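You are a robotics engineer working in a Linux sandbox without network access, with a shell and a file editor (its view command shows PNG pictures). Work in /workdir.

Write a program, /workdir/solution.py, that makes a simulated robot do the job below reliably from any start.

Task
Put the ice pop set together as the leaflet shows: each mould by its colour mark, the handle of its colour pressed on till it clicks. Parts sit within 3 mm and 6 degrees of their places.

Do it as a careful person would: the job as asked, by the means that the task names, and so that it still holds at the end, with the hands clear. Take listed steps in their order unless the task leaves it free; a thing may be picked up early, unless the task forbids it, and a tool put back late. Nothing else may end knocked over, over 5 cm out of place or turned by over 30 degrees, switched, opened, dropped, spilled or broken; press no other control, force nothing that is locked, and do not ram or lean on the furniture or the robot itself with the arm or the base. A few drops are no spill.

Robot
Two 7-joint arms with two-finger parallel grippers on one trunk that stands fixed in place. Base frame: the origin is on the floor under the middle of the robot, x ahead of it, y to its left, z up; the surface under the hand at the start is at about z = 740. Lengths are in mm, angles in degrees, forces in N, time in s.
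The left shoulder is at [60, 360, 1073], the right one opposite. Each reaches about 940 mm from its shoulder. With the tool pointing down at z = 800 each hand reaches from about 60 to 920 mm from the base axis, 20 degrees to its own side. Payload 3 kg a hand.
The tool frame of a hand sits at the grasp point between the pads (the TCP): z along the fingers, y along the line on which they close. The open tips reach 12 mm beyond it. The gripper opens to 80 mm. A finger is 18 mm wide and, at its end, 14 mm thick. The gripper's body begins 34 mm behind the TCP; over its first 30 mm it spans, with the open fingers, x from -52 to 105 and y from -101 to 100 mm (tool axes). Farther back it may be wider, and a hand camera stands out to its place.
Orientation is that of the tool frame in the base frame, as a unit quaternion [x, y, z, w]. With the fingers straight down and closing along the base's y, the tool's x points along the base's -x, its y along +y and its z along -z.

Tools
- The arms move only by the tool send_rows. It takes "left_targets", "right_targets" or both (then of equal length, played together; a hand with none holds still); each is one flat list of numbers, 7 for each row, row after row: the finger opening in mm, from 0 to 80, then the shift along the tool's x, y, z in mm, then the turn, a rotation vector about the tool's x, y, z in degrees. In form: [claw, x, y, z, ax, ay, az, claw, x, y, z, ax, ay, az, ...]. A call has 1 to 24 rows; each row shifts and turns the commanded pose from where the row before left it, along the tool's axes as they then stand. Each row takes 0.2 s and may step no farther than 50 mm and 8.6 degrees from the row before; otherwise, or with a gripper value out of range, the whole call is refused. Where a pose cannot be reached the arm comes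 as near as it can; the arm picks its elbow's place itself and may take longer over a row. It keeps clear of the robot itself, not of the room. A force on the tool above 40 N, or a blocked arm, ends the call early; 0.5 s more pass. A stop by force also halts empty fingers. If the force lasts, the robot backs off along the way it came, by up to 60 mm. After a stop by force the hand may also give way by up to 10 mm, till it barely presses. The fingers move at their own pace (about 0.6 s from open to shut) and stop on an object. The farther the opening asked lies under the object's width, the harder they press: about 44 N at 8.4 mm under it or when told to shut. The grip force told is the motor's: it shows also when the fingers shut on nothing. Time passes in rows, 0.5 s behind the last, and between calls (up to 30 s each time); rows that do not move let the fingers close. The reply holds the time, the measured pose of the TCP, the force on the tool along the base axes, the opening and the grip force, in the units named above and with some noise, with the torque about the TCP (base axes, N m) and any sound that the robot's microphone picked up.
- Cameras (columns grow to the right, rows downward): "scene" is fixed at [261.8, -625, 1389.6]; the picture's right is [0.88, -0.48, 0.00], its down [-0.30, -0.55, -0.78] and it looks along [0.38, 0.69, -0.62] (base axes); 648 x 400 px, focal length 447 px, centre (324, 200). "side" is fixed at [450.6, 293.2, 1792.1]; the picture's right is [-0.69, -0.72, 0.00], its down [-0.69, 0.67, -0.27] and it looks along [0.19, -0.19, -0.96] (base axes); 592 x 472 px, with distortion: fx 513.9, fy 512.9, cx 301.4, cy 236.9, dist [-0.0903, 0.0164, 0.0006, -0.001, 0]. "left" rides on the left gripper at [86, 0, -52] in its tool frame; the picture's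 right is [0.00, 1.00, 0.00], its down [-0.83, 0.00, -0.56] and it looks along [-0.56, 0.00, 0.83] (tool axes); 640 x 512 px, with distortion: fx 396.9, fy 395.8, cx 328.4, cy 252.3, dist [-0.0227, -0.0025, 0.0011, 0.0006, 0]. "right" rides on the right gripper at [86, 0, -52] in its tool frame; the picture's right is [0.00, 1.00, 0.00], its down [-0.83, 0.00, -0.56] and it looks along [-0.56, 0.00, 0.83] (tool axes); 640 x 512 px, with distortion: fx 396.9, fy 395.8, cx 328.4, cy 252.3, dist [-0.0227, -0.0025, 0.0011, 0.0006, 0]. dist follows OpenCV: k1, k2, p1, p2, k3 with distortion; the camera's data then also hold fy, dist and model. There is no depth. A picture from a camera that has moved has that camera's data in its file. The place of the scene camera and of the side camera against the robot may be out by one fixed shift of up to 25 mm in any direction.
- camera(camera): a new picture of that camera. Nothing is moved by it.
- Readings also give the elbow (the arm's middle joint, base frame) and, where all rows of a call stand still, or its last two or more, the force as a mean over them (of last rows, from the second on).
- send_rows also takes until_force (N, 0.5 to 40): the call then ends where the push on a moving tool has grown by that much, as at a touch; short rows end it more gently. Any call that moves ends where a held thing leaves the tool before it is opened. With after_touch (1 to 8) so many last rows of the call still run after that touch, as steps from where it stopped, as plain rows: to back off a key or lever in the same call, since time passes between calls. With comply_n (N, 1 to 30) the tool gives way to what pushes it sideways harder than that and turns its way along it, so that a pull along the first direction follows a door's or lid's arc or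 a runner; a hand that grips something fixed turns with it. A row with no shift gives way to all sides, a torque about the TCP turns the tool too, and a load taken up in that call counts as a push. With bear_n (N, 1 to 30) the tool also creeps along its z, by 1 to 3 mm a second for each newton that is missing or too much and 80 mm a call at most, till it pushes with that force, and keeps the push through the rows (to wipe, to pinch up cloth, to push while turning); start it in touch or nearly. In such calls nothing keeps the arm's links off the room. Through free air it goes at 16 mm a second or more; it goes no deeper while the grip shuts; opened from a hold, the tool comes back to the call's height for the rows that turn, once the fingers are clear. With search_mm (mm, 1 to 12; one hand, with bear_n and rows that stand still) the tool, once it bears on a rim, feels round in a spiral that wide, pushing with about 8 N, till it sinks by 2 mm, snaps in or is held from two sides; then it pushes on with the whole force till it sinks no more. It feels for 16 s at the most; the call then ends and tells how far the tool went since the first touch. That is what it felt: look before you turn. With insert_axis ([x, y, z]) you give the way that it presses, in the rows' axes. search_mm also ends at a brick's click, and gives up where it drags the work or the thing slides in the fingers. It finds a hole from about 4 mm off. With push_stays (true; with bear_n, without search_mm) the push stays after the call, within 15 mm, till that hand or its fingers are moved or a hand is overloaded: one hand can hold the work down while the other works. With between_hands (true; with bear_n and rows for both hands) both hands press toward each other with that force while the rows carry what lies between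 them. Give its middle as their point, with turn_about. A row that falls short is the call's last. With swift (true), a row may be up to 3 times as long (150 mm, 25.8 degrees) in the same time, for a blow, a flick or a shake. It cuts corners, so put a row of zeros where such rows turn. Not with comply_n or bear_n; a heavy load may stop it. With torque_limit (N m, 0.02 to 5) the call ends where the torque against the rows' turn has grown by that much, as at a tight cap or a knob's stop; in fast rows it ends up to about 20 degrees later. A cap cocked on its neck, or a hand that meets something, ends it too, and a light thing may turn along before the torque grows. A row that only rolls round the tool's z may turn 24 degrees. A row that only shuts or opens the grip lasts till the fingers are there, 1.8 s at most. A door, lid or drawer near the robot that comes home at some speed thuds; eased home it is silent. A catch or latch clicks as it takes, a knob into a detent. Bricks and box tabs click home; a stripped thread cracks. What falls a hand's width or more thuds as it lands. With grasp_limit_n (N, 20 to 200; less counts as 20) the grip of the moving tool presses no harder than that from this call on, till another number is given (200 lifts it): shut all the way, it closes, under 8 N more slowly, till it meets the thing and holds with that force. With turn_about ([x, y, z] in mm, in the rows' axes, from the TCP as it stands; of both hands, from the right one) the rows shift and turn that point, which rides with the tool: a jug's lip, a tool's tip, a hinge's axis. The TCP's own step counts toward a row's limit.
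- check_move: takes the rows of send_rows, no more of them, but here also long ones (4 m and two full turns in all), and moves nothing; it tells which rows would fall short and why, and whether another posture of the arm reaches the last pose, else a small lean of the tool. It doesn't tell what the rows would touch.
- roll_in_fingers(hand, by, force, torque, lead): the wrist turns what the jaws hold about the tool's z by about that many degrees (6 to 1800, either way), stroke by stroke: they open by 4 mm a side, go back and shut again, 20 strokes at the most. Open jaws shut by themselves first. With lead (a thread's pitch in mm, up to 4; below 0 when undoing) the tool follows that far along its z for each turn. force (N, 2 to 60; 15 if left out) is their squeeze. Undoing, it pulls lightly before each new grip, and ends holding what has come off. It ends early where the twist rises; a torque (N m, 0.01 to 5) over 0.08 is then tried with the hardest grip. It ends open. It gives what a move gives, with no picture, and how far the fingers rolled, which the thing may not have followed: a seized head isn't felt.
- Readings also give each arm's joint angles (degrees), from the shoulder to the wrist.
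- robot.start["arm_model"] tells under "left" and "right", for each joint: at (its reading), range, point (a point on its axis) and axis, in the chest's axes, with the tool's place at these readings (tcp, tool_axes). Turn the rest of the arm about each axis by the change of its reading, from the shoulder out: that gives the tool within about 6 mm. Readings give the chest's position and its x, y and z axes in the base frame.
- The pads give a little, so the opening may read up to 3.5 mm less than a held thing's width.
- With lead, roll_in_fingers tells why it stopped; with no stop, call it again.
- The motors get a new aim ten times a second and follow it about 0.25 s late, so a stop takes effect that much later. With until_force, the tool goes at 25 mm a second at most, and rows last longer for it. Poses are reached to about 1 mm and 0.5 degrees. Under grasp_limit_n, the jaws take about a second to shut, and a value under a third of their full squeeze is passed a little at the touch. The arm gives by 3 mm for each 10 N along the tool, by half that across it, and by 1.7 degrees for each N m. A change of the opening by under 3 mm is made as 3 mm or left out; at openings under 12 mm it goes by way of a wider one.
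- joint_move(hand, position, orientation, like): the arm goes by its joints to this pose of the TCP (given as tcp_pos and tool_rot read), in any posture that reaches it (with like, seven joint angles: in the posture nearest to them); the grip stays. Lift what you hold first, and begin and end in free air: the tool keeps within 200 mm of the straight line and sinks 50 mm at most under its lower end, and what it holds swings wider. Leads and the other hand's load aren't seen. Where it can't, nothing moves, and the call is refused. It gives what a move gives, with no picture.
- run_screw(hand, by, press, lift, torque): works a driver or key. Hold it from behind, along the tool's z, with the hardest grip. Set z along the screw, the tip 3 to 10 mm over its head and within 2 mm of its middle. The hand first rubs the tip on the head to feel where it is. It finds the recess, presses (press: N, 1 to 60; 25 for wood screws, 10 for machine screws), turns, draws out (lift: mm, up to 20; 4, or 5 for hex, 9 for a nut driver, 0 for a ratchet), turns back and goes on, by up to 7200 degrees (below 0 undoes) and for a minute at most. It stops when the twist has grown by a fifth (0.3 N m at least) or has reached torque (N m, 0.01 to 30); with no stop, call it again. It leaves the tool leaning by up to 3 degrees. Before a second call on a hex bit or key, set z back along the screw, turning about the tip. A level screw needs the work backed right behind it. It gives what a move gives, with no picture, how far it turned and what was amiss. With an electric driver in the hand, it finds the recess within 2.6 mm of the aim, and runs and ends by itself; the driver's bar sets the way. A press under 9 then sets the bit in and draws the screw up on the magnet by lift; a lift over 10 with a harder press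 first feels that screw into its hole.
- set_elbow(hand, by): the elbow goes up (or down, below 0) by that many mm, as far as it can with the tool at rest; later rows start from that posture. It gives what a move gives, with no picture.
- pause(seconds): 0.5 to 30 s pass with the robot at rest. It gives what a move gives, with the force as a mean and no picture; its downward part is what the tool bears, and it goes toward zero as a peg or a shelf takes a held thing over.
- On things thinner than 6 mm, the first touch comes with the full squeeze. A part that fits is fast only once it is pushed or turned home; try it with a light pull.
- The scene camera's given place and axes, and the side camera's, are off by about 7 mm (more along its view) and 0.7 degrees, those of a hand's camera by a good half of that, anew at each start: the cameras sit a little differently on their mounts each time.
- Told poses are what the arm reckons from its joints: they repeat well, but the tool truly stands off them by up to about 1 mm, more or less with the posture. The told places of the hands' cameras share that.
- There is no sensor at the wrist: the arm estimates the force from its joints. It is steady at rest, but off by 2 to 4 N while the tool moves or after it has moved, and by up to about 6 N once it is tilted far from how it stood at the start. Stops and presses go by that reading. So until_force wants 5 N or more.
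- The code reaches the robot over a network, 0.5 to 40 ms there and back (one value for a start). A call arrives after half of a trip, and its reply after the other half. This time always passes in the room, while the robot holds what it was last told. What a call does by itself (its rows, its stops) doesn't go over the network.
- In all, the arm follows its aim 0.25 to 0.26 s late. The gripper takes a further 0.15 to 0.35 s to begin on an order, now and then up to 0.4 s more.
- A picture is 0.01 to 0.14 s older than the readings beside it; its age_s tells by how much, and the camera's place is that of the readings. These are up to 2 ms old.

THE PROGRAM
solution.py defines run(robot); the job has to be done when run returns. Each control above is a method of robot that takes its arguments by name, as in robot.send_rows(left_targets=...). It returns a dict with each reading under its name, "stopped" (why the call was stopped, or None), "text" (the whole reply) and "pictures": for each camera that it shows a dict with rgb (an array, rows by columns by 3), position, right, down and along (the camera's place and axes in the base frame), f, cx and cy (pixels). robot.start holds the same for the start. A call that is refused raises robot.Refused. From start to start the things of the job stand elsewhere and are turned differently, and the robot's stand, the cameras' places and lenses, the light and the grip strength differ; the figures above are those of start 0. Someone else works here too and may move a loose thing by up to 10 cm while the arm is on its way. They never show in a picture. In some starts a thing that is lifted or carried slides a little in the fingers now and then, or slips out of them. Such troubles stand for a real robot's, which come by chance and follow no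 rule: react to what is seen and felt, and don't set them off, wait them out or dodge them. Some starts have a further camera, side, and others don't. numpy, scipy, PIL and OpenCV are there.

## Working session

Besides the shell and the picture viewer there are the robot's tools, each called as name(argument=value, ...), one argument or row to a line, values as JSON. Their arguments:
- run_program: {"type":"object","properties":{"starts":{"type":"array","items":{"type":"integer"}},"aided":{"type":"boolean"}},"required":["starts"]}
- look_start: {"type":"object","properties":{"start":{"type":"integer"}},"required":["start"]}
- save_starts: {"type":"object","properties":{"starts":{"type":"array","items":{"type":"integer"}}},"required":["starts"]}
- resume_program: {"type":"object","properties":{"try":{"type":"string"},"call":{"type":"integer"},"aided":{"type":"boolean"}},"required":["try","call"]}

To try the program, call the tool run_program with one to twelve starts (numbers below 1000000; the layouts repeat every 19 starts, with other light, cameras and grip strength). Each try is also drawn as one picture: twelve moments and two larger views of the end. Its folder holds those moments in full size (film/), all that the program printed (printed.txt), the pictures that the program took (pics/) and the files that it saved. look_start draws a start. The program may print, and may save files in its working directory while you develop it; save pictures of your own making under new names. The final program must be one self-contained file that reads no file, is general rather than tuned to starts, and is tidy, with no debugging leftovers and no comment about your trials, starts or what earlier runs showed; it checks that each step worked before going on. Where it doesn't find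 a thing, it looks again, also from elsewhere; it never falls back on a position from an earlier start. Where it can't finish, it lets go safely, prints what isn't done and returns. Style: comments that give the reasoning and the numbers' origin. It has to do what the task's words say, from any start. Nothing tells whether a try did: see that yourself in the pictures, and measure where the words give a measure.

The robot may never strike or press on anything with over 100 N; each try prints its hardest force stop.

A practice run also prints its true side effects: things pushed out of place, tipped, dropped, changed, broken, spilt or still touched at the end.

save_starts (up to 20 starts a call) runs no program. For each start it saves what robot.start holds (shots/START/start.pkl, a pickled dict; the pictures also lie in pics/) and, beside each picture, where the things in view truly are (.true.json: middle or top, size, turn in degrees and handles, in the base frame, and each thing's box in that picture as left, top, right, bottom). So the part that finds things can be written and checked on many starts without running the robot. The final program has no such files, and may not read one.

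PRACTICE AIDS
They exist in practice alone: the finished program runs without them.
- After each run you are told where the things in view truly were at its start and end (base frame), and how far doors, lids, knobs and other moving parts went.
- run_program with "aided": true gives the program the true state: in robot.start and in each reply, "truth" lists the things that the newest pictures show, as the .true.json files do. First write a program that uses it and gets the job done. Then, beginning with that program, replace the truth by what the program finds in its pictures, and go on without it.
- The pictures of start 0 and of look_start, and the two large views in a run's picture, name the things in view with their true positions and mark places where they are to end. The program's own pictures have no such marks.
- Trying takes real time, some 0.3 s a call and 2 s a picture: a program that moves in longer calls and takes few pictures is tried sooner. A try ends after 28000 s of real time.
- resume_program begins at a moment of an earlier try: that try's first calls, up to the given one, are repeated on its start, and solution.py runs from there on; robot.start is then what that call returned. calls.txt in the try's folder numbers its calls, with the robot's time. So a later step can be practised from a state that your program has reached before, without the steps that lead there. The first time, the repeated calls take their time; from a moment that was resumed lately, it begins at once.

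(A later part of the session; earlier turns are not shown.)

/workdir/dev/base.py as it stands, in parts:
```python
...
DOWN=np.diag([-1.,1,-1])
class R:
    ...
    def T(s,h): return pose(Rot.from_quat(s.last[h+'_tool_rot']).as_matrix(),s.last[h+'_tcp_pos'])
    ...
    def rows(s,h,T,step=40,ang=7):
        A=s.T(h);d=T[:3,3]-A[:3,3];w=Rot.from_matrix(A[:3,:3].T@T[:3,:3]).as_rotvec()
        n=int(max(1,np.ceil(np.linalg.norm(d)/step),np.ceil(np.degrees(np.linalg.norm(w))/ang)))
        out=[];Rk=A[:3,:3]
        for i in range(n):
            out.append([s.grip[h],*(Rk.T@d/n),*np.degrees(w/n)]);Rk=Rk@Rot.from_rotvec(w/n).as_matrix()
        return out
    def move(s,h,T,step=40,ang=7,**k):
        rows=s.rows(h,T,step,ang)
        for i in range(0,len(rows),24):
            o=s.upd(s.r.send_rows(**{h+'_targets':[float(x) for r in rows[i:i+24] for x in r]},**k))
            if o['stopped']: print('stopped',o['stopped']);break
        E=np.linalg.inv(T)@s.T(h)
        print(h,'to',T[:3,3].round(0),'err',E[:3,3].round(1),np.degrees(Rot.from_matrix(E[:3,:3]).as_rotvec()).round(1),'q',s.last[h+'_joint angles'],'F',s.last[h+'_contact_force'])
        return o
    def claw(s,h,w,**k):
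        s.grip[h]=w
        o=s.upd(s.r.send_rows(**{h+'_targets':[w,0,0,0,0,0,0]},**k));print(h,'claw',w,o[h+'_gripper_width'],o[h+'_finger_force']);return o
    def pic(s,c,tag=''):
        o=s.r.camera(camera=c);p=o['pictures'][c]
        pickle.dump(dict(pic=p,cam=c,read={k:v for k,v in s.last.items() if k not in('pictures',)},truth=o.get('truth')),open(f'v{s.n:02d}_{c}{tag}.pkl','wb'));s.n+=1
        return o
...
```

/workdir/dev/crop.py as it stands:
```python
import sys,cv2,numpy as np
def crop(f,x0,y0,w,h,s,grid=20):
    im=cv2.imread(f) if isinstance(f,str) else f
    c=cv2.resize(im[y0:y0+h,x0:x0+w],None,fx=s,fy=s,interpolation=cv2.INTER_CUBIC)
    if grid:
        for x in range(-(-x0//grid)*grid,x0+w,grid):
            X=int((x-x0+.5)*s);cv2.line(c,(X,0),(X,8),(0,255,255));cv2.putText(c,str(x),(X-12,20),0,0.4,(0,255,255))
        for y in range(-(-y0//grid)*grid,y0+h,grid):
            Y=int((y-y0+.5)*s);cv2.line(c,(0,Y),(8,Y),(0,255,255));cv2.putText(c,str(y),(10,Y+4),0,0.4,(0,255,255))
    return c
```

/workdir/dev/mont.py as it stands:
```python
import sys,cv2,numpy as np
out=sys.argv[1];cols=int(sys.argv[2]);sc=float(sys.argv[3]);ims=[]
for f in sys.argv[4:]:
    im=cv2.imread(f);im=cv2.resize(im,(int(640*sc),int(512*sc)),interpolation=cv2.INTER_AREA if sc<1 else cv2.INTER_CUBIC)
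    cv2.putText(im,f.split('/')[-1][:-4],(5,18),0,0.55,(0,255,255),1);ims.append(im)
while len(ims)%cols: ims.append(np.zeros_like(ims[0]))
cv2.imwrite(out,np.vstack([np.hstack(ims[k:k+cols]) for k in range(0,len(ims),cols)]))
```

View /workdir/my/a.png

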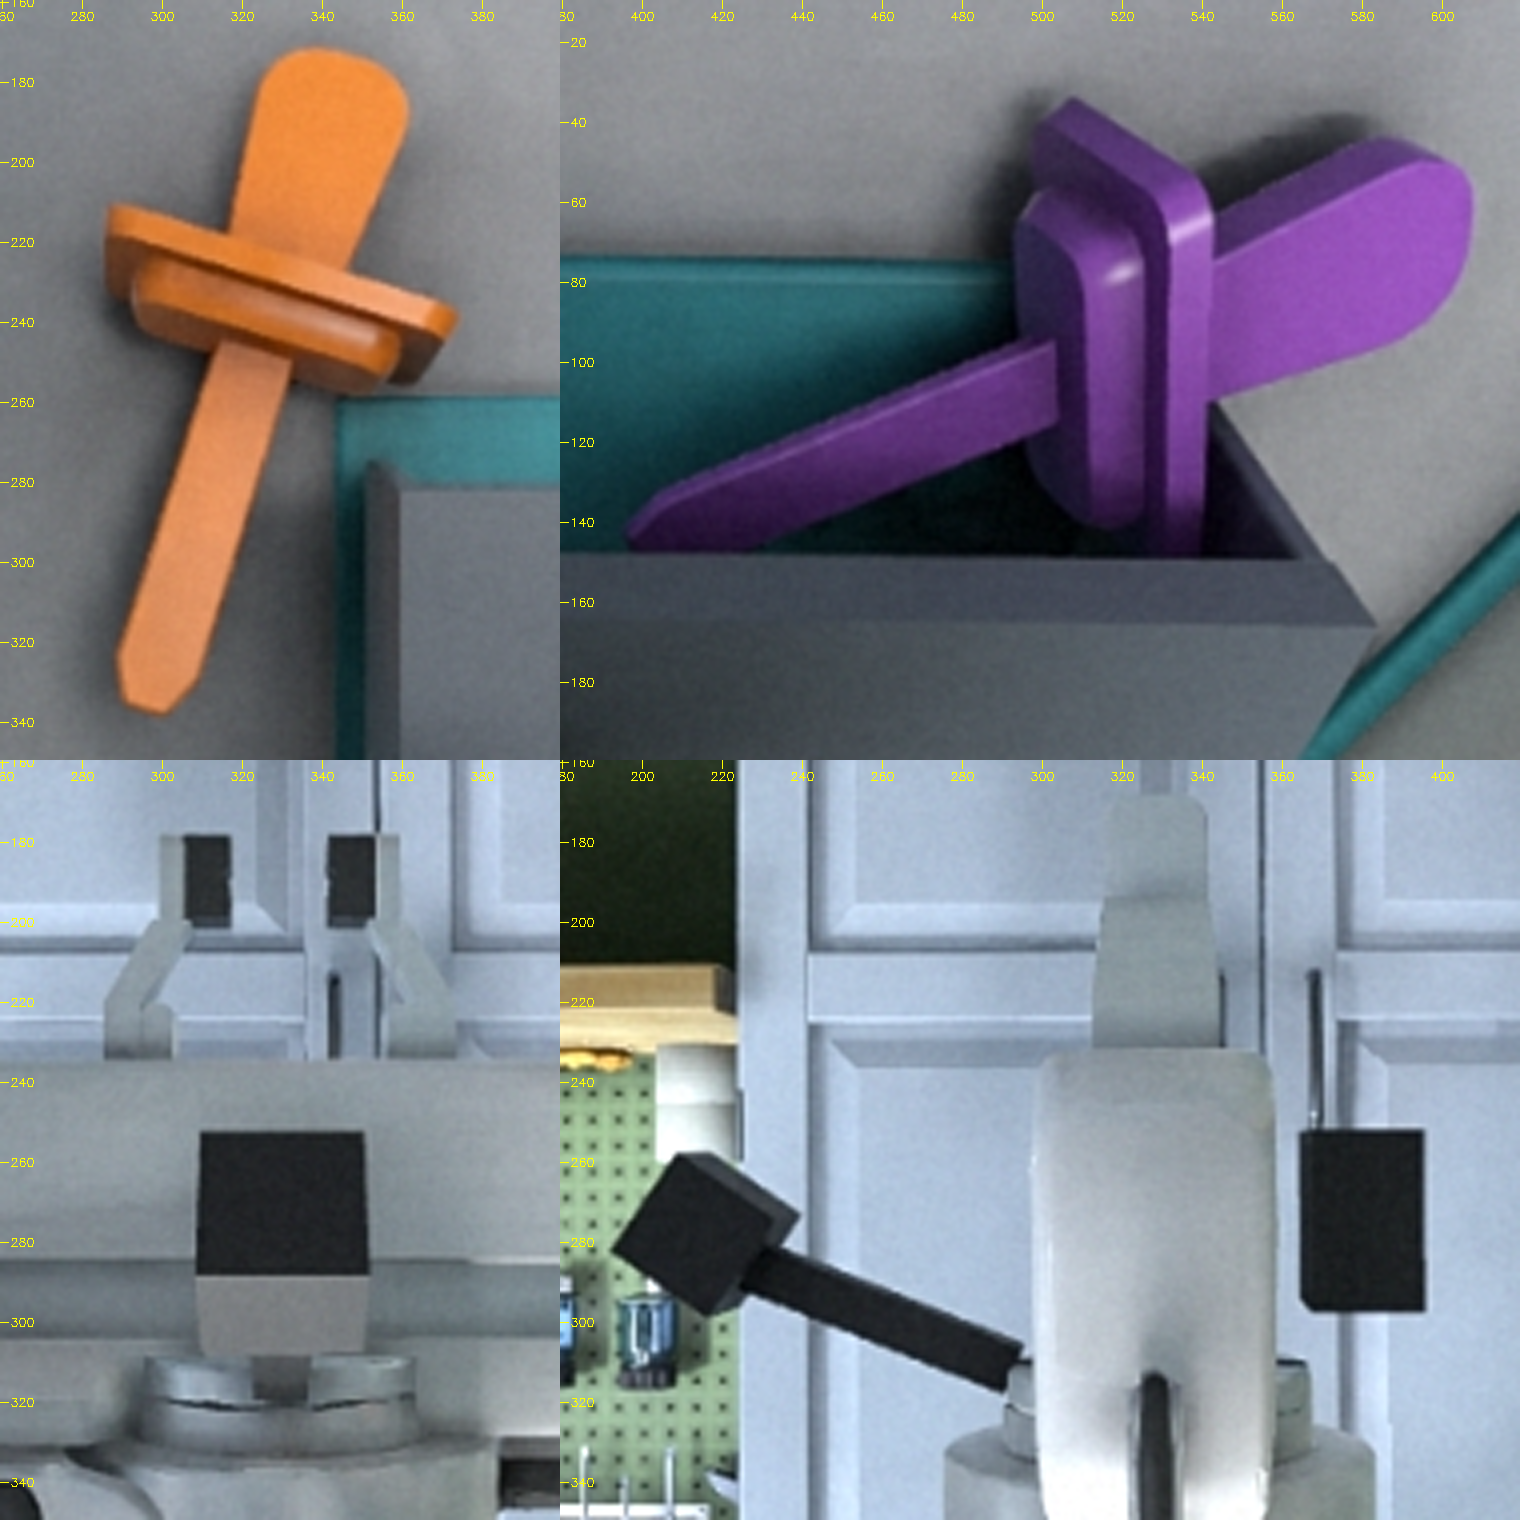

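```bash
cd /workdir; cat > dev/load.py <<'EOF'
import pickle,glob,numpy as np,cv2
def loadv(d):
    return [pickle.load(open(f,'rb')) for f in sorted(glob.glob(d+'/v*.pkl'))]
EOF
python3 - <<'EOF'
import sys;sys.path.insert(0,'dev')
from load import *
from scipy.spatial.transform import Rotation as Rot
V=loadv('runs/002_start0')
for i,v in enumerate(V):
    p=v['pic'];h=v['cam'];R=Rot.from_quat(v['read'][h+'_tool_rot']).as_matrix();t=np.array(v['read'][h+'_tcp_pos'])
    print(i,h,(R.T@(p['position']-t)).round(2),(R.T@p['along']).round(4),p['age_s'])
# colours over all starts
import json
for s in range(19):
    st=pickle.load(open(f'shots/{s}/start.pkl','rb'))
    out=[]
    for cam in('left','right'):
        p=st['pictures'][cam];im=p['rgb'].astype(float)
        sat=(im.max(2)-im.min(2))/(im.max(2)+1)
        g=np.median(im[:200].reshape(-1,3),0);im2=im/g*g.mean()
        hsv=cv2.cvtColor((im2/255).astype(np.float32),cv2.COLOR_RGB2HSV)
        o=cam[0]+str(g.astype(int))+' f%d'%p['f']
        for t in json.load(open(f'shots/{s}/pics/000_{cam}.true.json'))['things']:
            if cam=='left' and 'pop mould' in t['name']:
                x0,y0,x1,y1=t['box'];c=hsv[max(0,y0):y1,max(0,x0):x1].reshape(-1,3);c=c[c[:,1]>0.4]
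                if len(c)>50: o+=' %s %d/%.2f'%(t['name'][:1],np.median((c[:,0]+30)%360-30),np.median(c[:,1]))
        out.append(o)
    print(s,' | '.join(out))
EOF
```

```text
0 right [ 86.1  -0.2 -53.1] [-5.619e-01 -2.000e-04  8.273e-01] 0.018
1 right [ 8.693e+01 -5.000e-02 -5.297e+01] [-5.622e-01 -5.000e-04  8.270e-01] 0.044
2 right [ 86.65  -0.4  -52.93] [-5.621e-01  4.000e-04  8.270e-01] 0.027
3 right [ 86.62  -0.27 -53.06] [-5.627e-01 -2.000e-04  8.267e-01] 0.039
4 right [ 86.94   0.11 -52.63] [-5.618e-01 -8.000e-04  8.273e-01] 0.042
5 right [ 86.09  -0.43 -52.99] [-5.631e-01  1.000e-04  8.264e-01] 0.024
6 right [ 86.64  -0.38 -52.94] [-0.5628 -0.001   0.8266] 0.036
7 right [ 8.697e+01  6.000e-02 -5.295e+01] [-5.622e-01  1.000e-04  8.270e-01] 0.045
8 left [ 87.04  -0.83 -52.14] [-0.5635 -0.0009  0.8262] 0.047
9 left [ 86.54  -0.69 -51.64] [-0.5617 -0.0009  0.8273] 0.019
10 left [ 87.87   0.22 -52.2 ] [-0.5621 -0.0027  0.8271] 0.018
11 left [ 86.46  -0.76 -52.34] [-5.603e-01 -4.000e-04  8.283e-01] 0.026
12 left [ 86.39  -1.25 -51.96] [-0.5622  0.0013  0.827 ] 0.02
13 left [ 86.38  -0.35 -51.75] [-0.5629  0.0013  0.8265] 0.033
14 left [ 85.45  -0.53 -51.84] [-5.617e-01  5.000e-04  8.273e-01] 0.047
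15 left [ 86.49  -0.36 -51.83] [-0.5629 -0.0022  0.8265] 0.024
16 left [ 8.586e+01 -2.000e-02 -5.135e+01] [-5.611e-01  2.000e-04  8.278e-01] 0.017
17 left [ 86.24   0.11 -51.24] [-0.5619 -0.0017  0.8273] 0.035
18 left [ 8.624e+01  1.000e-02 -5.124e+01] [-0.562  -0.0017  0.8272] 0.04
19 left [ 86.24   0.11 -51.24] [-0.5619 -0.0017  0.8273] 0.023
20 right [ 86.28   0.23 -52.89] [-0.5628 -0.0012  0.8265] 0.046
0 l[128 139 146] f396 r 2/0.79 o 27/0.90 y 46/0.89 g 115/0.61 b 212/0.75 p 283/0.56 | r[117 121 126] f396
1 l[108 111 109] f396 r 3/0.80 o 26/0.90 y 46/0.89 g 114/0.59 b 212/0.76 p 283/0.57 | r[ 93 101 105] f396
2 l[107 111 111] f396 r 2/0.80 o 26/0.92 y 46/0.89 g 113/0.62 b 212/0.76 p 284/0.57 | r[117 115 115] f396
3 l[117 116 121] f396 r 2/0.75 o 27/0.87 y 51/0.86 g 118/0.63 b 212/0.76 p 274/0.58 | r[129 137 142] f396
4 l[115 125 129] f396 r 2/0.78 o 25/0.89 y 46/0.87 g 113/0.58 b 211/0.75 p 285/0.55 | r[ 98 106 114] f396
5 l[140 147 149] f396 r 3/0.79 o 26/0.89 y 46/0.90 g 113/0.61 b 211/0.74 p 285/0.55 | r[120 122 122] f396
6 l[117 118 122] f396 r 2/0.80 o 25/0.90 y 46/0.90 g 113/0.61 b 212/0.75 p 284/0.56 | r[134 135 141] f396
7 l[ 96 105 112] f396 r 2/0.80 o 26/0.91 y 46/0.89 g 115/0.60 b 212/0.77 p 281/0.58 | r[100 107 113] f396
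8 l[102 103 103] f396 r 2/0.80 o 26/0.90 y 46/0.91 g 113/0.61 b 212/0.75 p 283/0.58 | r[116 110 104] f396
9 l[121 128 136] f396 r 2/0.79 o 24/0.89 y 45/0.90 g 114/0.62 b 212/0.74 p 284/0.56 | r[103 110 119] f396
10 l[125 130 134] f396 r 3/0.76 o 27/0.89 y 48/0.87 g 116/0.62 b 212/0.74 p 278/0.57 | r[110 116 115] f396
11 l[125 129 134] f396 r 2/0.79 o 26/0.90 y 46/0.88 g 113/0.59 b 211/0.75 p 284/0.55 | r[125 126 127] f396
12 l[104 109 111] f396 r 2/0.80 o 26/0.91 y 46/0.91 g 114/0.62 b 212/0.75 p 284/0.57 | r[88 90 93] f396
13 l[124 133 141] f396 r 2/0.78 o 26/0.88 y 46/0.88 g 116/0.60 b 212/0.75 p 281/0.57 | r[ 89  99 109] f396
14 l[115 118 126] f396 r 3/0.78 o 26/0.89 y 47/0.86 g 115/0.58 b 212/0.75 p 281/0.56 | r[105 114 126] f396
15 l[103 111 118] f396 r 2/0.80 o 26/0.91 y 46/0.90 g 115/0.63 b 212/0.76 p 283/0.57 | r[130 138 143] f396
16 l[100 105 114] f396 r 2/0.80 o 26/0.90 y 47/0.90 g 115/0.62 b 212/0.76 p 282/0.57 | r[110 117 126] f396
17 l[ 98 106 112] f396 r 2/0.79 o 26/0.91 y 46/0.88 g 114/0.60 b 212/0.76 p 283/0.57 | r[115 122 127] f396
18 l[127 129 126] f396 r 3/0.79 o 27/0.91 y 47/0.90 g 114/0.62 b 213/0.74 p 282/0.57 | r[123 122 117] f396
```

```bash
cd /workdir; cat > dev/geofit.py <<'EOF'
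import sys;sys.path.insert(0,'dev')
from load import *
from scipy.spatial.transform import Rotation as Rot
from scipy.ndimage import map_coordinates
from scipy.optimize import least_squares
def pose(R,p):
    T=np.eye(4);T[:3,:3]=R;T[:3,3]=p;return T
def rv(v): return Rot.from_rotvec(np.radians(v)).as_matrix()
def ap(T,P): return P@T[:3,:3].T+T[:3,3]
def dT(x): return pose(rv(x[3:6]),x[:3])
HUE=dict(red=2,orange=26,yellow=47,green=115,blue=212,purple=282)
class View:
    def __init__(s,d):
        p=d['pic'];s.cam=d['cam']
        s.K=np.array([[p['f'],0,p['cx']],[0,p['fy'],p['cy']],[0,0,1]])
        im=cv2.undistort(p['rgb'],s.K,p['dist']).astype(np.float32);s.raw=im.astype(np.uint8)
        sat=(im.max(2)-im.min(2))/(im.max(2)+1);m=(sat<.25)&(im.max(2)>60)&(im.max(2)<230)
        g=np.median(im[m],0);s.im=(im/g*g.mean()).astype(np.float32)
        s.hsv=cv2.cvtColor(cv2.GaussianBlur(s.im,(0,0),.7)/255,cv2.COLOR_RGB2HSV)
        R=np.array([p['right'],p['down'],p['along']]).T
        s.T=pose(Rot.from_matrix(R).as_matrix(),p['position'])
    def mask(s,c):
        d=np.abs((s.hsv[...,0]-HUE[c]+180)%360-180);tol=dict(red=12,orange=11,yellow=12,green=25,blue=14,purple=30)[c]
        return (d<tol)&(s.hsv[...,1]>.3)&(s.hsv[...,2]>.08)
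    def proj(s,P,cal):
        Q=ap(np.linalg.inv(s.T@dT(cal)),P);return Q[:,:2]/Q[:,2:]*[s.K[0,0],s.K[1,1]]+s.K[:2,2]
def rr(w,d,r,z,n=4):
    a=np.linspace(0,np.pi/2,n);o=[]
    for k,(sx,sy) in enumerate([(1,1),(-1,1),(-1,-1),(1,-1)]):
        o+=[[sx*(w/2-r)+r*np.cos(t+k*np.pi/2),sy*(d/2-r)+r*np.sin(t+k*np.pi/2),z] for t in a]
    return np.array(o)
def ext(prof,t): return np.array([[sx*x,sy*t/2,z] for x,z in prof for sx in(1,-1) for sy in(1,-1)])
HP=dict(sw=11,st=4,tipw=5,tipl=6,z0=-53,pw=40,pd=20,pr=4,pb=2,zp=3,zc=9,zt=13,cw=52,cd=32,cr=4,t0=18,t1=24,tz=43,tt=10,t2=20,tz2=50,t3=10,top=53)
def handle(p):
    return [ext([(p['tipw']/2,p['z0']),(p['sw']/2,p['z0']+p['tipl']),(p['sw']/2,4)],p['st']),
     np.vstack([rr(p['pw']-2*p['pb'],p['pd']-2*p['pb'],3,p['zp']),rr(p['pw'],p['pd'],p['pr'],p['zp']+2),rr(p['pw'],p['pd'],p['pr'],p['zc'])]),
     np.vstack([rr(p['cw'],p['cd'],p['cr'],p['zc']),rr(p['cw'],p['cd'],p['cr'],p['zt'])]),
     ext([(p['t0']/2,13),(p['t1']/2,p['tz']),(p['t2']/2,p['tz2']),(p['t3']/2,p['top'])],p['tt'])]
MP=dict(bw=36,bd=16,br=4,z0=-45,w1=46,d1=26,z1=10,r=5,fw=52,fd=32,fr=5,f0=17,f1=20,w2=46,d2=26,top=45,w15=46,d15=26)
def mould(p):
    return [np.vstack([rr(p['bw'],p['bd'],p['br'],p['z0']),rr(p['w1'],p['d1'],p['r'],p['z1']),rr(p['w15'],p['d15'],p['r'],19),rr(p['w2'],p['d2'],p['r'],p['top'])]),
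     np.vstack([rr(p['fw'],p['fd'],p['fr'],p['f0']),rr(p['fw'],p['fd'],p['fr'],p['f1'])])]
def outline(v,cal,pieces,T,step=2.):
    H=[];out=[]
    for P in pieces:
        uv=v.proj(ap(T,P),cal);i=cv2.convexHull(uv.astype(np.float32),returnPoints=False)[:,0];j=np.roll(i,-1)
        e=uv[j]-uv[i];L=np.linalg.norm(e,axis=1);n=np.c_[e[:,1],-e[:,0]]/L[:,None]
        if np.sum(n*(uv[i]-uv[i].mean(0)))<0:n=-n
        H.append((n,np.sum(n*uv[i],1)))
        cum=np.r_[0,np.cumsum(L)];s=np.arange(step/2,cum[-1],step);k=np.searchsorted(cum,s)-1;t=(s-cum[k])/L[k]
        out.append((i[k],j[k],t,uv[i[k]]+e[k]*t[:,None],n[k]))
    res=[];off=np.cumsum([0]+[len(P) for P in pieces])
    for a,(i,j,t,uv,n) in enumerate(out):
        ok=np.ones(len(t),bool)
        for b,(hn,hd) in enumerate(H):
            if a!=b:
                for d in(0,3): ok&=((uv+d*n)@hn.T-hd).max(1)>.3
        res.append(np.c_[i+off[a],j+off[a],t,uv,n][ok])
    return np.vstack(res)
def edges(v,c,uv,n,reach):
    m=v.mask(c).astype(np.float32);s=np.arange(-reach,reach+.1,.5)
    P=uv[:,None]+s[None,:,None]*n[:,None]
    a=map_coordinates(cv2.GaussianBlur(m,(0,0),.8),[P[...,1],P[...,0]],order=1,cval=.5)
    g=(a[:,:-2]-a[:,2:]);k=np.argmax(g-np.abs(s[1:-1])*.005,1);ok=g[np.arange(len(k)),k]>.3;d=s[1:-1][k]
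    s2=np.arange(-3,3.1,.5);P=uv[:,None]+(d[:,None]+s2)[...,None]*n[:,None]
    C=np.stack([map_coordinates(v.im[...,q],[P[...,1],P[...,0]],order=1) for q in range(3)],-1)
    ci=C[:,:2].mean(1);co=C[:,-2:].mean(1);D=ci-co
    al=np.clip(np.einsum('nkc,nc->nk',C-co[:,None],D)/(D*D).sum(1)[:,None].clip(1),0,1)
    d2=d+al.sum(1)*.5-3.25
    ok&=(np.linalg.norm(D,axis=1)>30)&(uv>6).all(1)&(uv<[634,506]).all(1)&~((uv[:,1]>355)&(np.abs(uv[:,0]-320)>125))
    return d2,ok
def fit(views,obs,poses,shapes,cal,free,its=8,reach0=14,calw=(5,.5)):
    for it in range(its):
        reach=max(3,reach0*.7**it);D=[]
        for vi,name in obs:
            v=views[vi];kind=name.split()[1];pcs=dict(handle=handle,mould=mould)[kind](shapes[kind])
            o=outline(v,cal[v.cam],pcs,poses[name]);d,ok=edges(v,name.split()[0],o[:,3:5],o[:,5:7],reach)
            D.append((v,name,kind,o[ok],d[ok]))
        names=list(poses);fr=free if it>=3 else []
        def unpack(x):
            P={n:poses[n]@dT(x[6*i:6*i+6]) for i,n in enumerate(names)};k=6*len(names)
            C={c:cal[c]+x[k+6*i:k+6*i+6] for i,c in enumerate(cal)};k+=6*len(cal)
            S={a:dict(b) for a,b in shapes.items()}
            for i,(a,b) in enumerate(fr):S[a][b]+=x[k+i]
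            return P,C,S
        def f(x):
            P,C,S=unpack(x);V={a:np.vstack(dict(handle=handle,mould=mould)[a](S[a])) for a in S};r=[]
            for v,name,kind,o,d in D:
                uv=v.proj(ap(P[name],V[kind]),C[v.cam]);i=o[:,0].astype(int);j=o[:,1].astype(int);t=o[:,2:3]
                r.append(((uv[i]*(1-t)+uv[j]*t-o[:,3:5])*o[:,5:7]).sum(1)-d)
            return np.concatenate(r+[C[c]/np.repeat(calw,3)*3 for c in C]+[x*.3])
        s=least_squares(f,np.zeros(6*len(names)+6*len(cal)+len(fr)),loss='cauchy',f_scale=max(.5,reach/4),max_nfev=6)
        poses,cal,shapes=unpack(s.x);print(it,len(s.fun),np.median(np.abs(s.fun)).round(3))
    return poses,cal,shapes
def truepose(t):
    return pose(rv([0,0,t['yaw']])@rv([t['tilt'],0,0]),t['centre'])
def draw(v,cal,items):
    im=cv2.resize(v.raw[...,::-1],None,fx=2,fy=2,interpolation=cv2.INTER_CUBIC)
    for pcs,T in items:
        for p in outline(v,cal,pcs,T,1.5)[:,3:5]:
            x,y=(p*2+.5).round().astype(int)
            if 0<=x<1280 and 0<=y<1024: im[y,x]=255,255,255
    return im
if __name__=='__main__':
    raw=loadv('runs/002_start0');V=[View(d) for d in raw]
    tr={t['name'].replace('ice pop ',''):t for t in raw[0]['truth']}
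    poses={n:truepose(t) for n,t in tr.items() if n.split()[0] in HUE and n!='purple handle'}
    obs=[(1,'orange handle'),(2,'orange handle'),(3,'orange handle'),(7,'orange handle'),(0,'orange handle')]
    obs+=[(i,c+' handle') for i in(0,5,6,7,16) for c in('red','green','blue','yellow')]
    obs+=[(i,c+' mould') for i in(8,9,10,11) for c in HUE]+[(12,'yellow mould')]
    free=[('handle',k) for k in HP]+[('mould',k) for k in MP]
    free=[f for f in free if f[1]!='top']
    poses,cal,sh=fit(V,obs,poses,dict(handle=HP,mould=MP),dict(left=np.zeros(6),right=np.zeros(6)),free,its=12)
    for a in sh: print({k:round(float(v),1) for k,v in sh[a].items()})
    print(cal)
    for n,T in poses.items(): print(n,T[:3,3].round(1),tr[n]['centre'],np.degrees(np.arccos(T[2,2])).round(1),np.degrees(np.arctan2(T[1,0],T[0,0])).round(1))
    pickle.dump((poses,cal,sh),open('my/geo.pkl','wb'))
    a=draw(V[2],cal['right'],[(handle(sh['handle']),poses['orange handle'])])[260:740,440:840]
    b=draw(V[8],cal['left'],[(mould(sh['mould']),poses[c+' mould']) for c in HUE])[260:740,160:820]
    c=draw(V[10],cal['left'],[(mould(sh['mould']),poses[c+' mould']) for c in HUE])[340:820,260:920]
    d=draw(V[5],cal['right'],[(handle(sh['handle']),poses[c+' handle']) for c in('red','green','blue','yellow')])[340:820,480:880]
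    cv2.imwrite('my/a.png',np.vstack([np.hstack([a,b]),np.hstack([d,c])]))
EOF
time python3 dev/geofit.py
```

```text
0 7496 0.59
1 7643 0.519
2 7667 0.505
3 7654 0.3
4 7640 0.272
5 7609 0.262
6 7604 0.26
7 7607 0.262
8 7598 0.261
9 7603 0.261
10 7601 0.262
11 7599 0.26
{'sw': 12.0, 'st': 2.3, 'tipw': 5.8, 'tipl': 5.8, 'z0': -52.3, 'pw': 41.4, 'pd': 23.6, 'pr': 8.8, 'pb': 2.6, 'zp': 3.2, 'zc': 10.3, 'zt': 13.4, 'cw': 53.9, 'cd': 33.6, 'cr': 5.4, 't0': 17.9, 't1': 23.9, 'tz': 44.9, 'tt': 8.3, 't2': 18.9, 'tz2': 50.2, 't3': 8.8, 'top': 53.0}
{'bw': 36.0, 'bd': 17.9, 'br': 2.7, 'z0': -44.8, 'w1': 45.8, 'd1': 26.1, 'z1': 4.1, 'r': 4.6, 'fw': 52.1, 'fd': 32.6, 'fr': 5.2, 'f0': 16.9, 'f1': 19.9, 'w2': 45.9, 'd2': 26.0, 'top': 45.0, 'w15': 45.8, 'd15': 26.5}
{'left': array([-0.47212612, -0.58074693,  4.5341505 ,  0.04324001,  0.1117697 ,
       -0.0683766 ]), 'right': array([ 1.08439842,  0.10776332, -7.76106864, -0.24230564,  0.45992745,
        0.12577985])}
red mould [623.2 375.2 758. ] [623.0, 376.0, 758.0] 84.2 -79.6
orange mould [721.1 475.  758.4] [720.0, 476.0, 758.0] 84.4 -79.6
yellow mould [637.7 296.1 758.2] [637.0, 298.0, 758.0] 84.3 -79.7
green mould [750.4 317.  758.1] [749.0, 318.0, 758.0] 84.1 -79.5
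blue mould [608.6 454.1 758. ] [608.0, 455.0, 758.0] 84.3 -79.5
purple mould [735.9 395.9 758.3] [735.0, 397.0, 758.0] 84.3 -79.6
red handle [ 712.7 -292.5  803.6] [713.0, -292.0, 803.0] 0.3 -90.1
orange handle [ 598.3 -345.6  759.8] [598.0, -345.0, 759.0] 106.1 -107.4
yellow handle [ 713.5 -132.6  803.6] [713.0, -132.0, 803.0] 0.1 -90.1
green handle [ 643.1 -212.3  803.7] [643.0, -212.0, 803.0] 0.1 -90.2
blue handle [ 713.2 -212.5  803.6] [713.0, -212.0, 803.0] 0.0 -90.0
real	0m37.176s
user	0m49.752s
sys	0m0.552s
```

View /workdir/my/a.png

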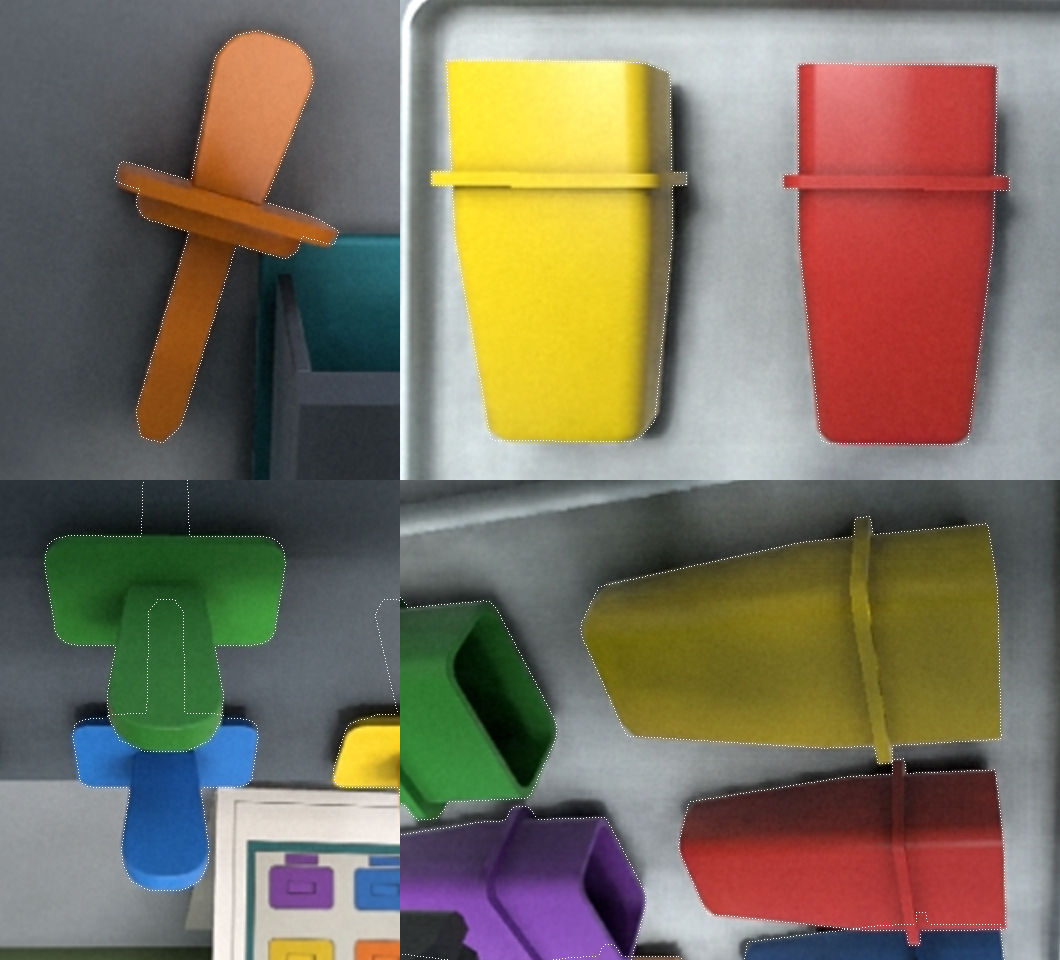

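```bash
cd /workdir; cat > dev/ortho.py <<'EOF'
import sys;sys.path.insert(0,'dev')
from geofit import *
raw=loadv('runs/002_start0');V=[View(d) for d in raw];poses,cal,sh=pickle.load(open('my/geo.pkl','rb'))
def ortho(v,T,w,h,s=3,plane='xy'):
    X,Y=np.meshgrid((np.arange(2*w*s)+.5)/s-w,(np.arange(2*h*s)+.5)/s-h)
    P=np.stack([X,-Y,0*X],-1) if plane=='xy' else np.stack([X,0*X,-Y],-1)
    uv=v.proj(ap(T,P.reshape(-1,3)),cal[v.cam]).reshape(*X.shape,2).astype(np.float32)
    im=cv2.remap(v.raw[...,::-1].copy(),uv[...,0],uv[...,1],cv2.INTER_CUBIC)
    for x in range(-w//10*10,w,10):
        cv2.line(im,((x+w)*s,0),((x+w)*s,6),(0,0,255));cv2.line(im,((x+w)*s,h*s-3),((x+w)*s,h*s+3),(0,0,255))
        if x%20==0:cv2.putText(im,str(x),((x+w)*s-10,18),0,.35,(0,0,255))
    for y in range(-h//10*10,h,10):
        cv2.line(im,(0,(h-y)*s),(6,(h-y)*s),(0,0,255));cv2.line(im,(w*s-3,(h-y)*s),(w*s+3,(h-y)*s),(0,0,255))
        if y%20==0:cv2.putText(im,str(y),(8,(h-y)*s+4),0,.35,(0,0,255))
    return im
if __name__=='__main__':
    S=lambda z:pose(rv([0,0,73]),[696,73,z]);D=lambda z:pose(rv([0,0,-90]),[678,-212,z])
    a=np.hstack([ortho(V[12],S(810),130,85),ortho(V[7],D(806),130,85)])
    b=np.hstack([ortho(V[13],S(775)@pose(np.eye(3),[0,62,0]),130,45,plane='xz'),ortho(V[5],D(775)@pose(np.eye(3),[0,-62,0]),130,45,plane='xz')])
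    c=np.hstack([ortho(V[13],S(744),130,85),ortho(V[0],D(744),130,85)])
    cv2.imwrite('my/a.png',np.vstack([a,b,c]))
    # marks
    for vi in (12,13,14):
        v=V[vi];s=4
        X,Y=np.meshgrid((np.arange(240*s)+.5)/s-120,(np.arange(140*s)+.5)/s-70)
        uv=v.proj(ap(S(810),np.stack([X,Y,0*X],-1).reshape(-1,3)),cal[v.cam]).reshape(*X.shape,2).astype(np.float32)
        for c in HUE:
            m=cv2.remap(v.mask(c).astype(np.float32),uv[...,0],uv[...,1],cv2.INTER_LINEAR)>.5
            n,l,st,ce=cv2.connectedComponentsWithStats(m.astype(np.uint8))
            if n>1:
                k=1+st[1:,4].argmax();q=l==k;print(vi,c,X[q].mean().round(1),Y[q].mean().round(1),(X[q].std()*12**.5).round(1),(Y[q].std()*12**.5).round(1))
EOF
python3 dev/ortho.py
```

```text
12 red -74.0 52.0 28.0 7.5
12 orange -1.8 51.9 28.0 7.9
12 yellow 70.8 51.8 27.8 8.0
12 green -74.0 -52.3 27.2 7.5
12 blue -1.9 -52.5 27.6 8.1
12 purple 70.5 -52.5 27.6 7.5
13 red -73.4 51.6 28.2 8.6
13 orange -0.8 51.6 28.3 8.7
13 yellow 71.4 51.6 28.4 8.7
13 green -73.4 -53.2 26.7 7.9
13 blue -1.2 -53.8 27.0 8.1
13 purple 71.7 -53.0 27.3 7.4
14 red -73.6 51.8 28.4 8.3
14 orange -1.4 51.7 28.6 8.6
14 yellow 70.9 51.6 28.4 8.5
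14 green -73.8 -52.5 27.2 7.5
14 blue -1.4 -52.6 27.7 7.9
14 purple 70.9 -52.6 27.5 7.5
```

View /workdir/my/a.png

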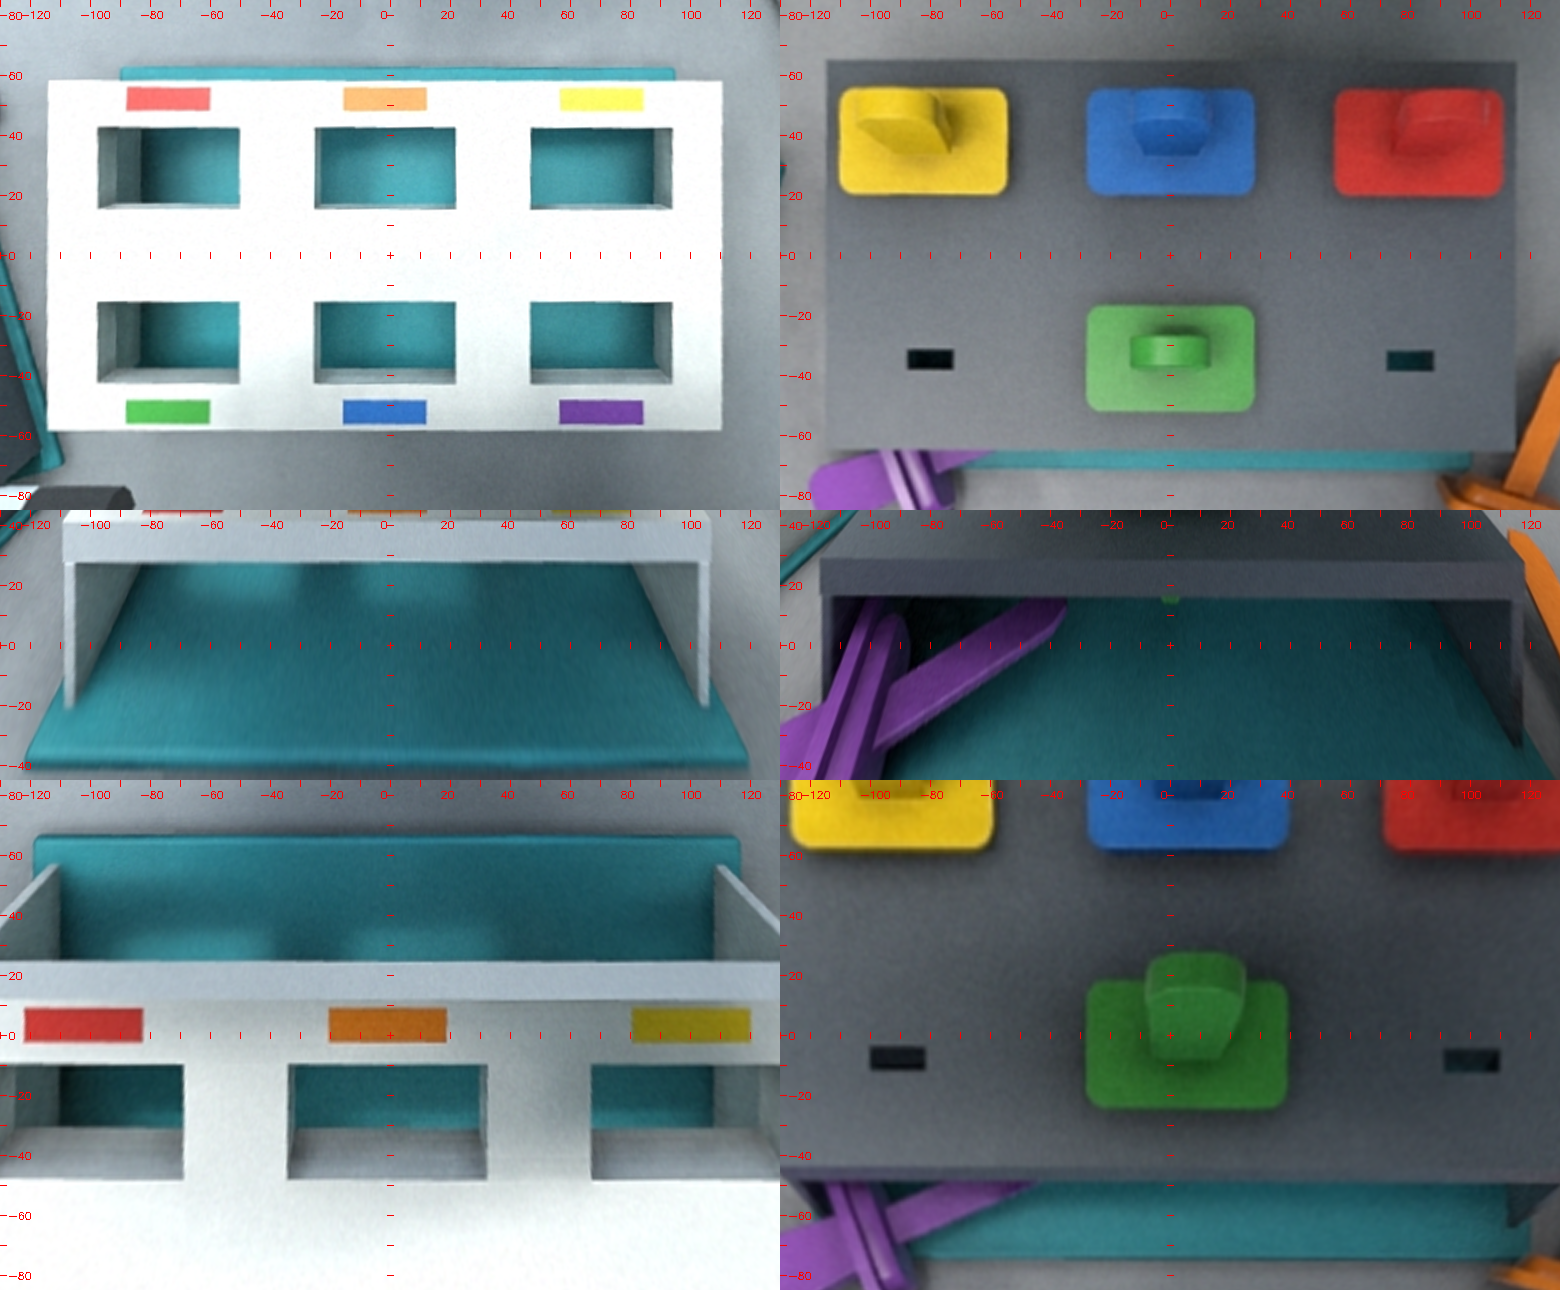

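```bash
cd /workdir
cat dev/base.py > solution.py; cat >> solution.py <<'EOF'
def G(axis,c,phi,flip=0):
    R0=np.diag([-1.,1,-1]) if axis=='y' else rv([0,0,90])@np.diag([-1.,1,-1])
    return pose(R0@rv([0,phi,0])@rv([0,0,180*flip]),c)
def sh(T,v): return T@pose(np.eye(3),v)
def up(T,z): return pose(np.eye(3),[0,0,z])@T
def show(r,names):
    o=r.r.camera(camera='side')
    for t in o['truth']:
        if any(n in t['name'] for n in names): print('   TRUE',t['name'],t['centre'],t['yaw'],t['tilt'])
def run(robot):
    r=R(robot)
    S=pose(rv([0,0,73]),[696,73,810])
    M=pose(rv([0,0,-79.3])@rv([84.3,0,0]),[637.5,297.5,758.2])
    best=None
    for phi in(-60,60):
        for f in(0,1):
            g=G('x',[0,0,33],phi,f);T=M@g
            if T[2,2]<-.7 and T[0,0]<0: best=g
    g=best;T=up(M@g,3);g=np.linalg.inv(M)@T;print(T.round(2))
    r.grip['left']=60
    r.move('left',sh(T,[0,0,-60]));r.pic('left');r.move('left',T,step=20);r.claw('left',0)
    r.move('left',up(T,150));r.pic('left')
    for s in(0,180):
        P=S@pose(rv([0,0,s]),[72,29,-17])
        if (P@g)[0,2]>0:break
    print((P@g).round(2))
    r.move('left',up(P@g,110));r.move('left',up(P@g,75));r.pic('left')
    o=r.move('left',up(P@g,32),step=10,until_force=8);r.pic('left')
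    o=r.claw('left',58);print(o['text'][-300:]);r.move('left',sh(up(P@g,32),[0,0,-60]));r.pic('left');show(r,['yellow','stand'])
    r.move('left',pose(DOWN,[500,200,1000]))
    # handle from the drainer
    H=pose(rv([0,0,-90]),[713,-132,803])
    for f in(0,1):
        g=G('y',[0,0,38],0,f)
        if (H@g)[1,0]<0:break
    r.grip['right']=30
    r.move('right',up(H@g,70));r.pic('right');r.move('right',H@g,step=20);r.claw('right',0);r.move('right',up(H@g,150));r.pic('right')
    # handover test: right holds tab, left takes the stick
    A=pose(rv([60,0,0])@DOWN,[520,-20,930]);r.move('right',A)
    H=A@np.linalg.inv(g);print(H.round(2))
    c=[(G('y',[0,0,-35],phi,f)) for phi in(-120,120) for f in(0,1)]+[(G('x',[0,0,-35],phi,f)) for phi in(-120,120) for f in(0,1)]
    for k in c: print((H@k)[:3,:3].round(2).tolist())
    k=max(c,key=lambda k:-(H@k)[2,2]*2-(H@k)[0,0]-(H@k)[1,2]);B=H@k;print(B.round(2))
    r.grip['left']=30
    r.move('left',sh(B,[0,0,-70]));r.pic('left');r.pic('right');o=r.move('left',B,step=15);print(o['text'][-400:]);r.pic('left');r.claw('left',0);r.claw('right',30)
    r.move('right',sh(A,[0,0,-60]));r.pic('left');r.pic('right')
    r.claw('right',0)
    # how near may the hands come: slide the empty right hand towards the left palm's side
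    r.move('right',sh(A,[0,0,-30]))
    for d in (10,20,30,40,50,60,70,80):
        T=pose(np.eye(3),[0,d*.3,d])@sh(A,[0,0,-30])
        o=r.r.check_move(right_targets=[float(x) for q in r.rows('right',T) for x in q]);print(d,o['text'])
    print(o.keys())
    for d in (20,40,60,80,100,120,140):
        T=pose(np.eye(3),[0,d,60])@sh(A,[0,0,-30])
        o=r.r.check_move(right_targets=[float(x) for q in r.rows('right',T) for x in q]);print(d,o['text'])
    print({k:v for k,v in o.items() if k!='truth'})
EOF
```

```text
(no output)
```

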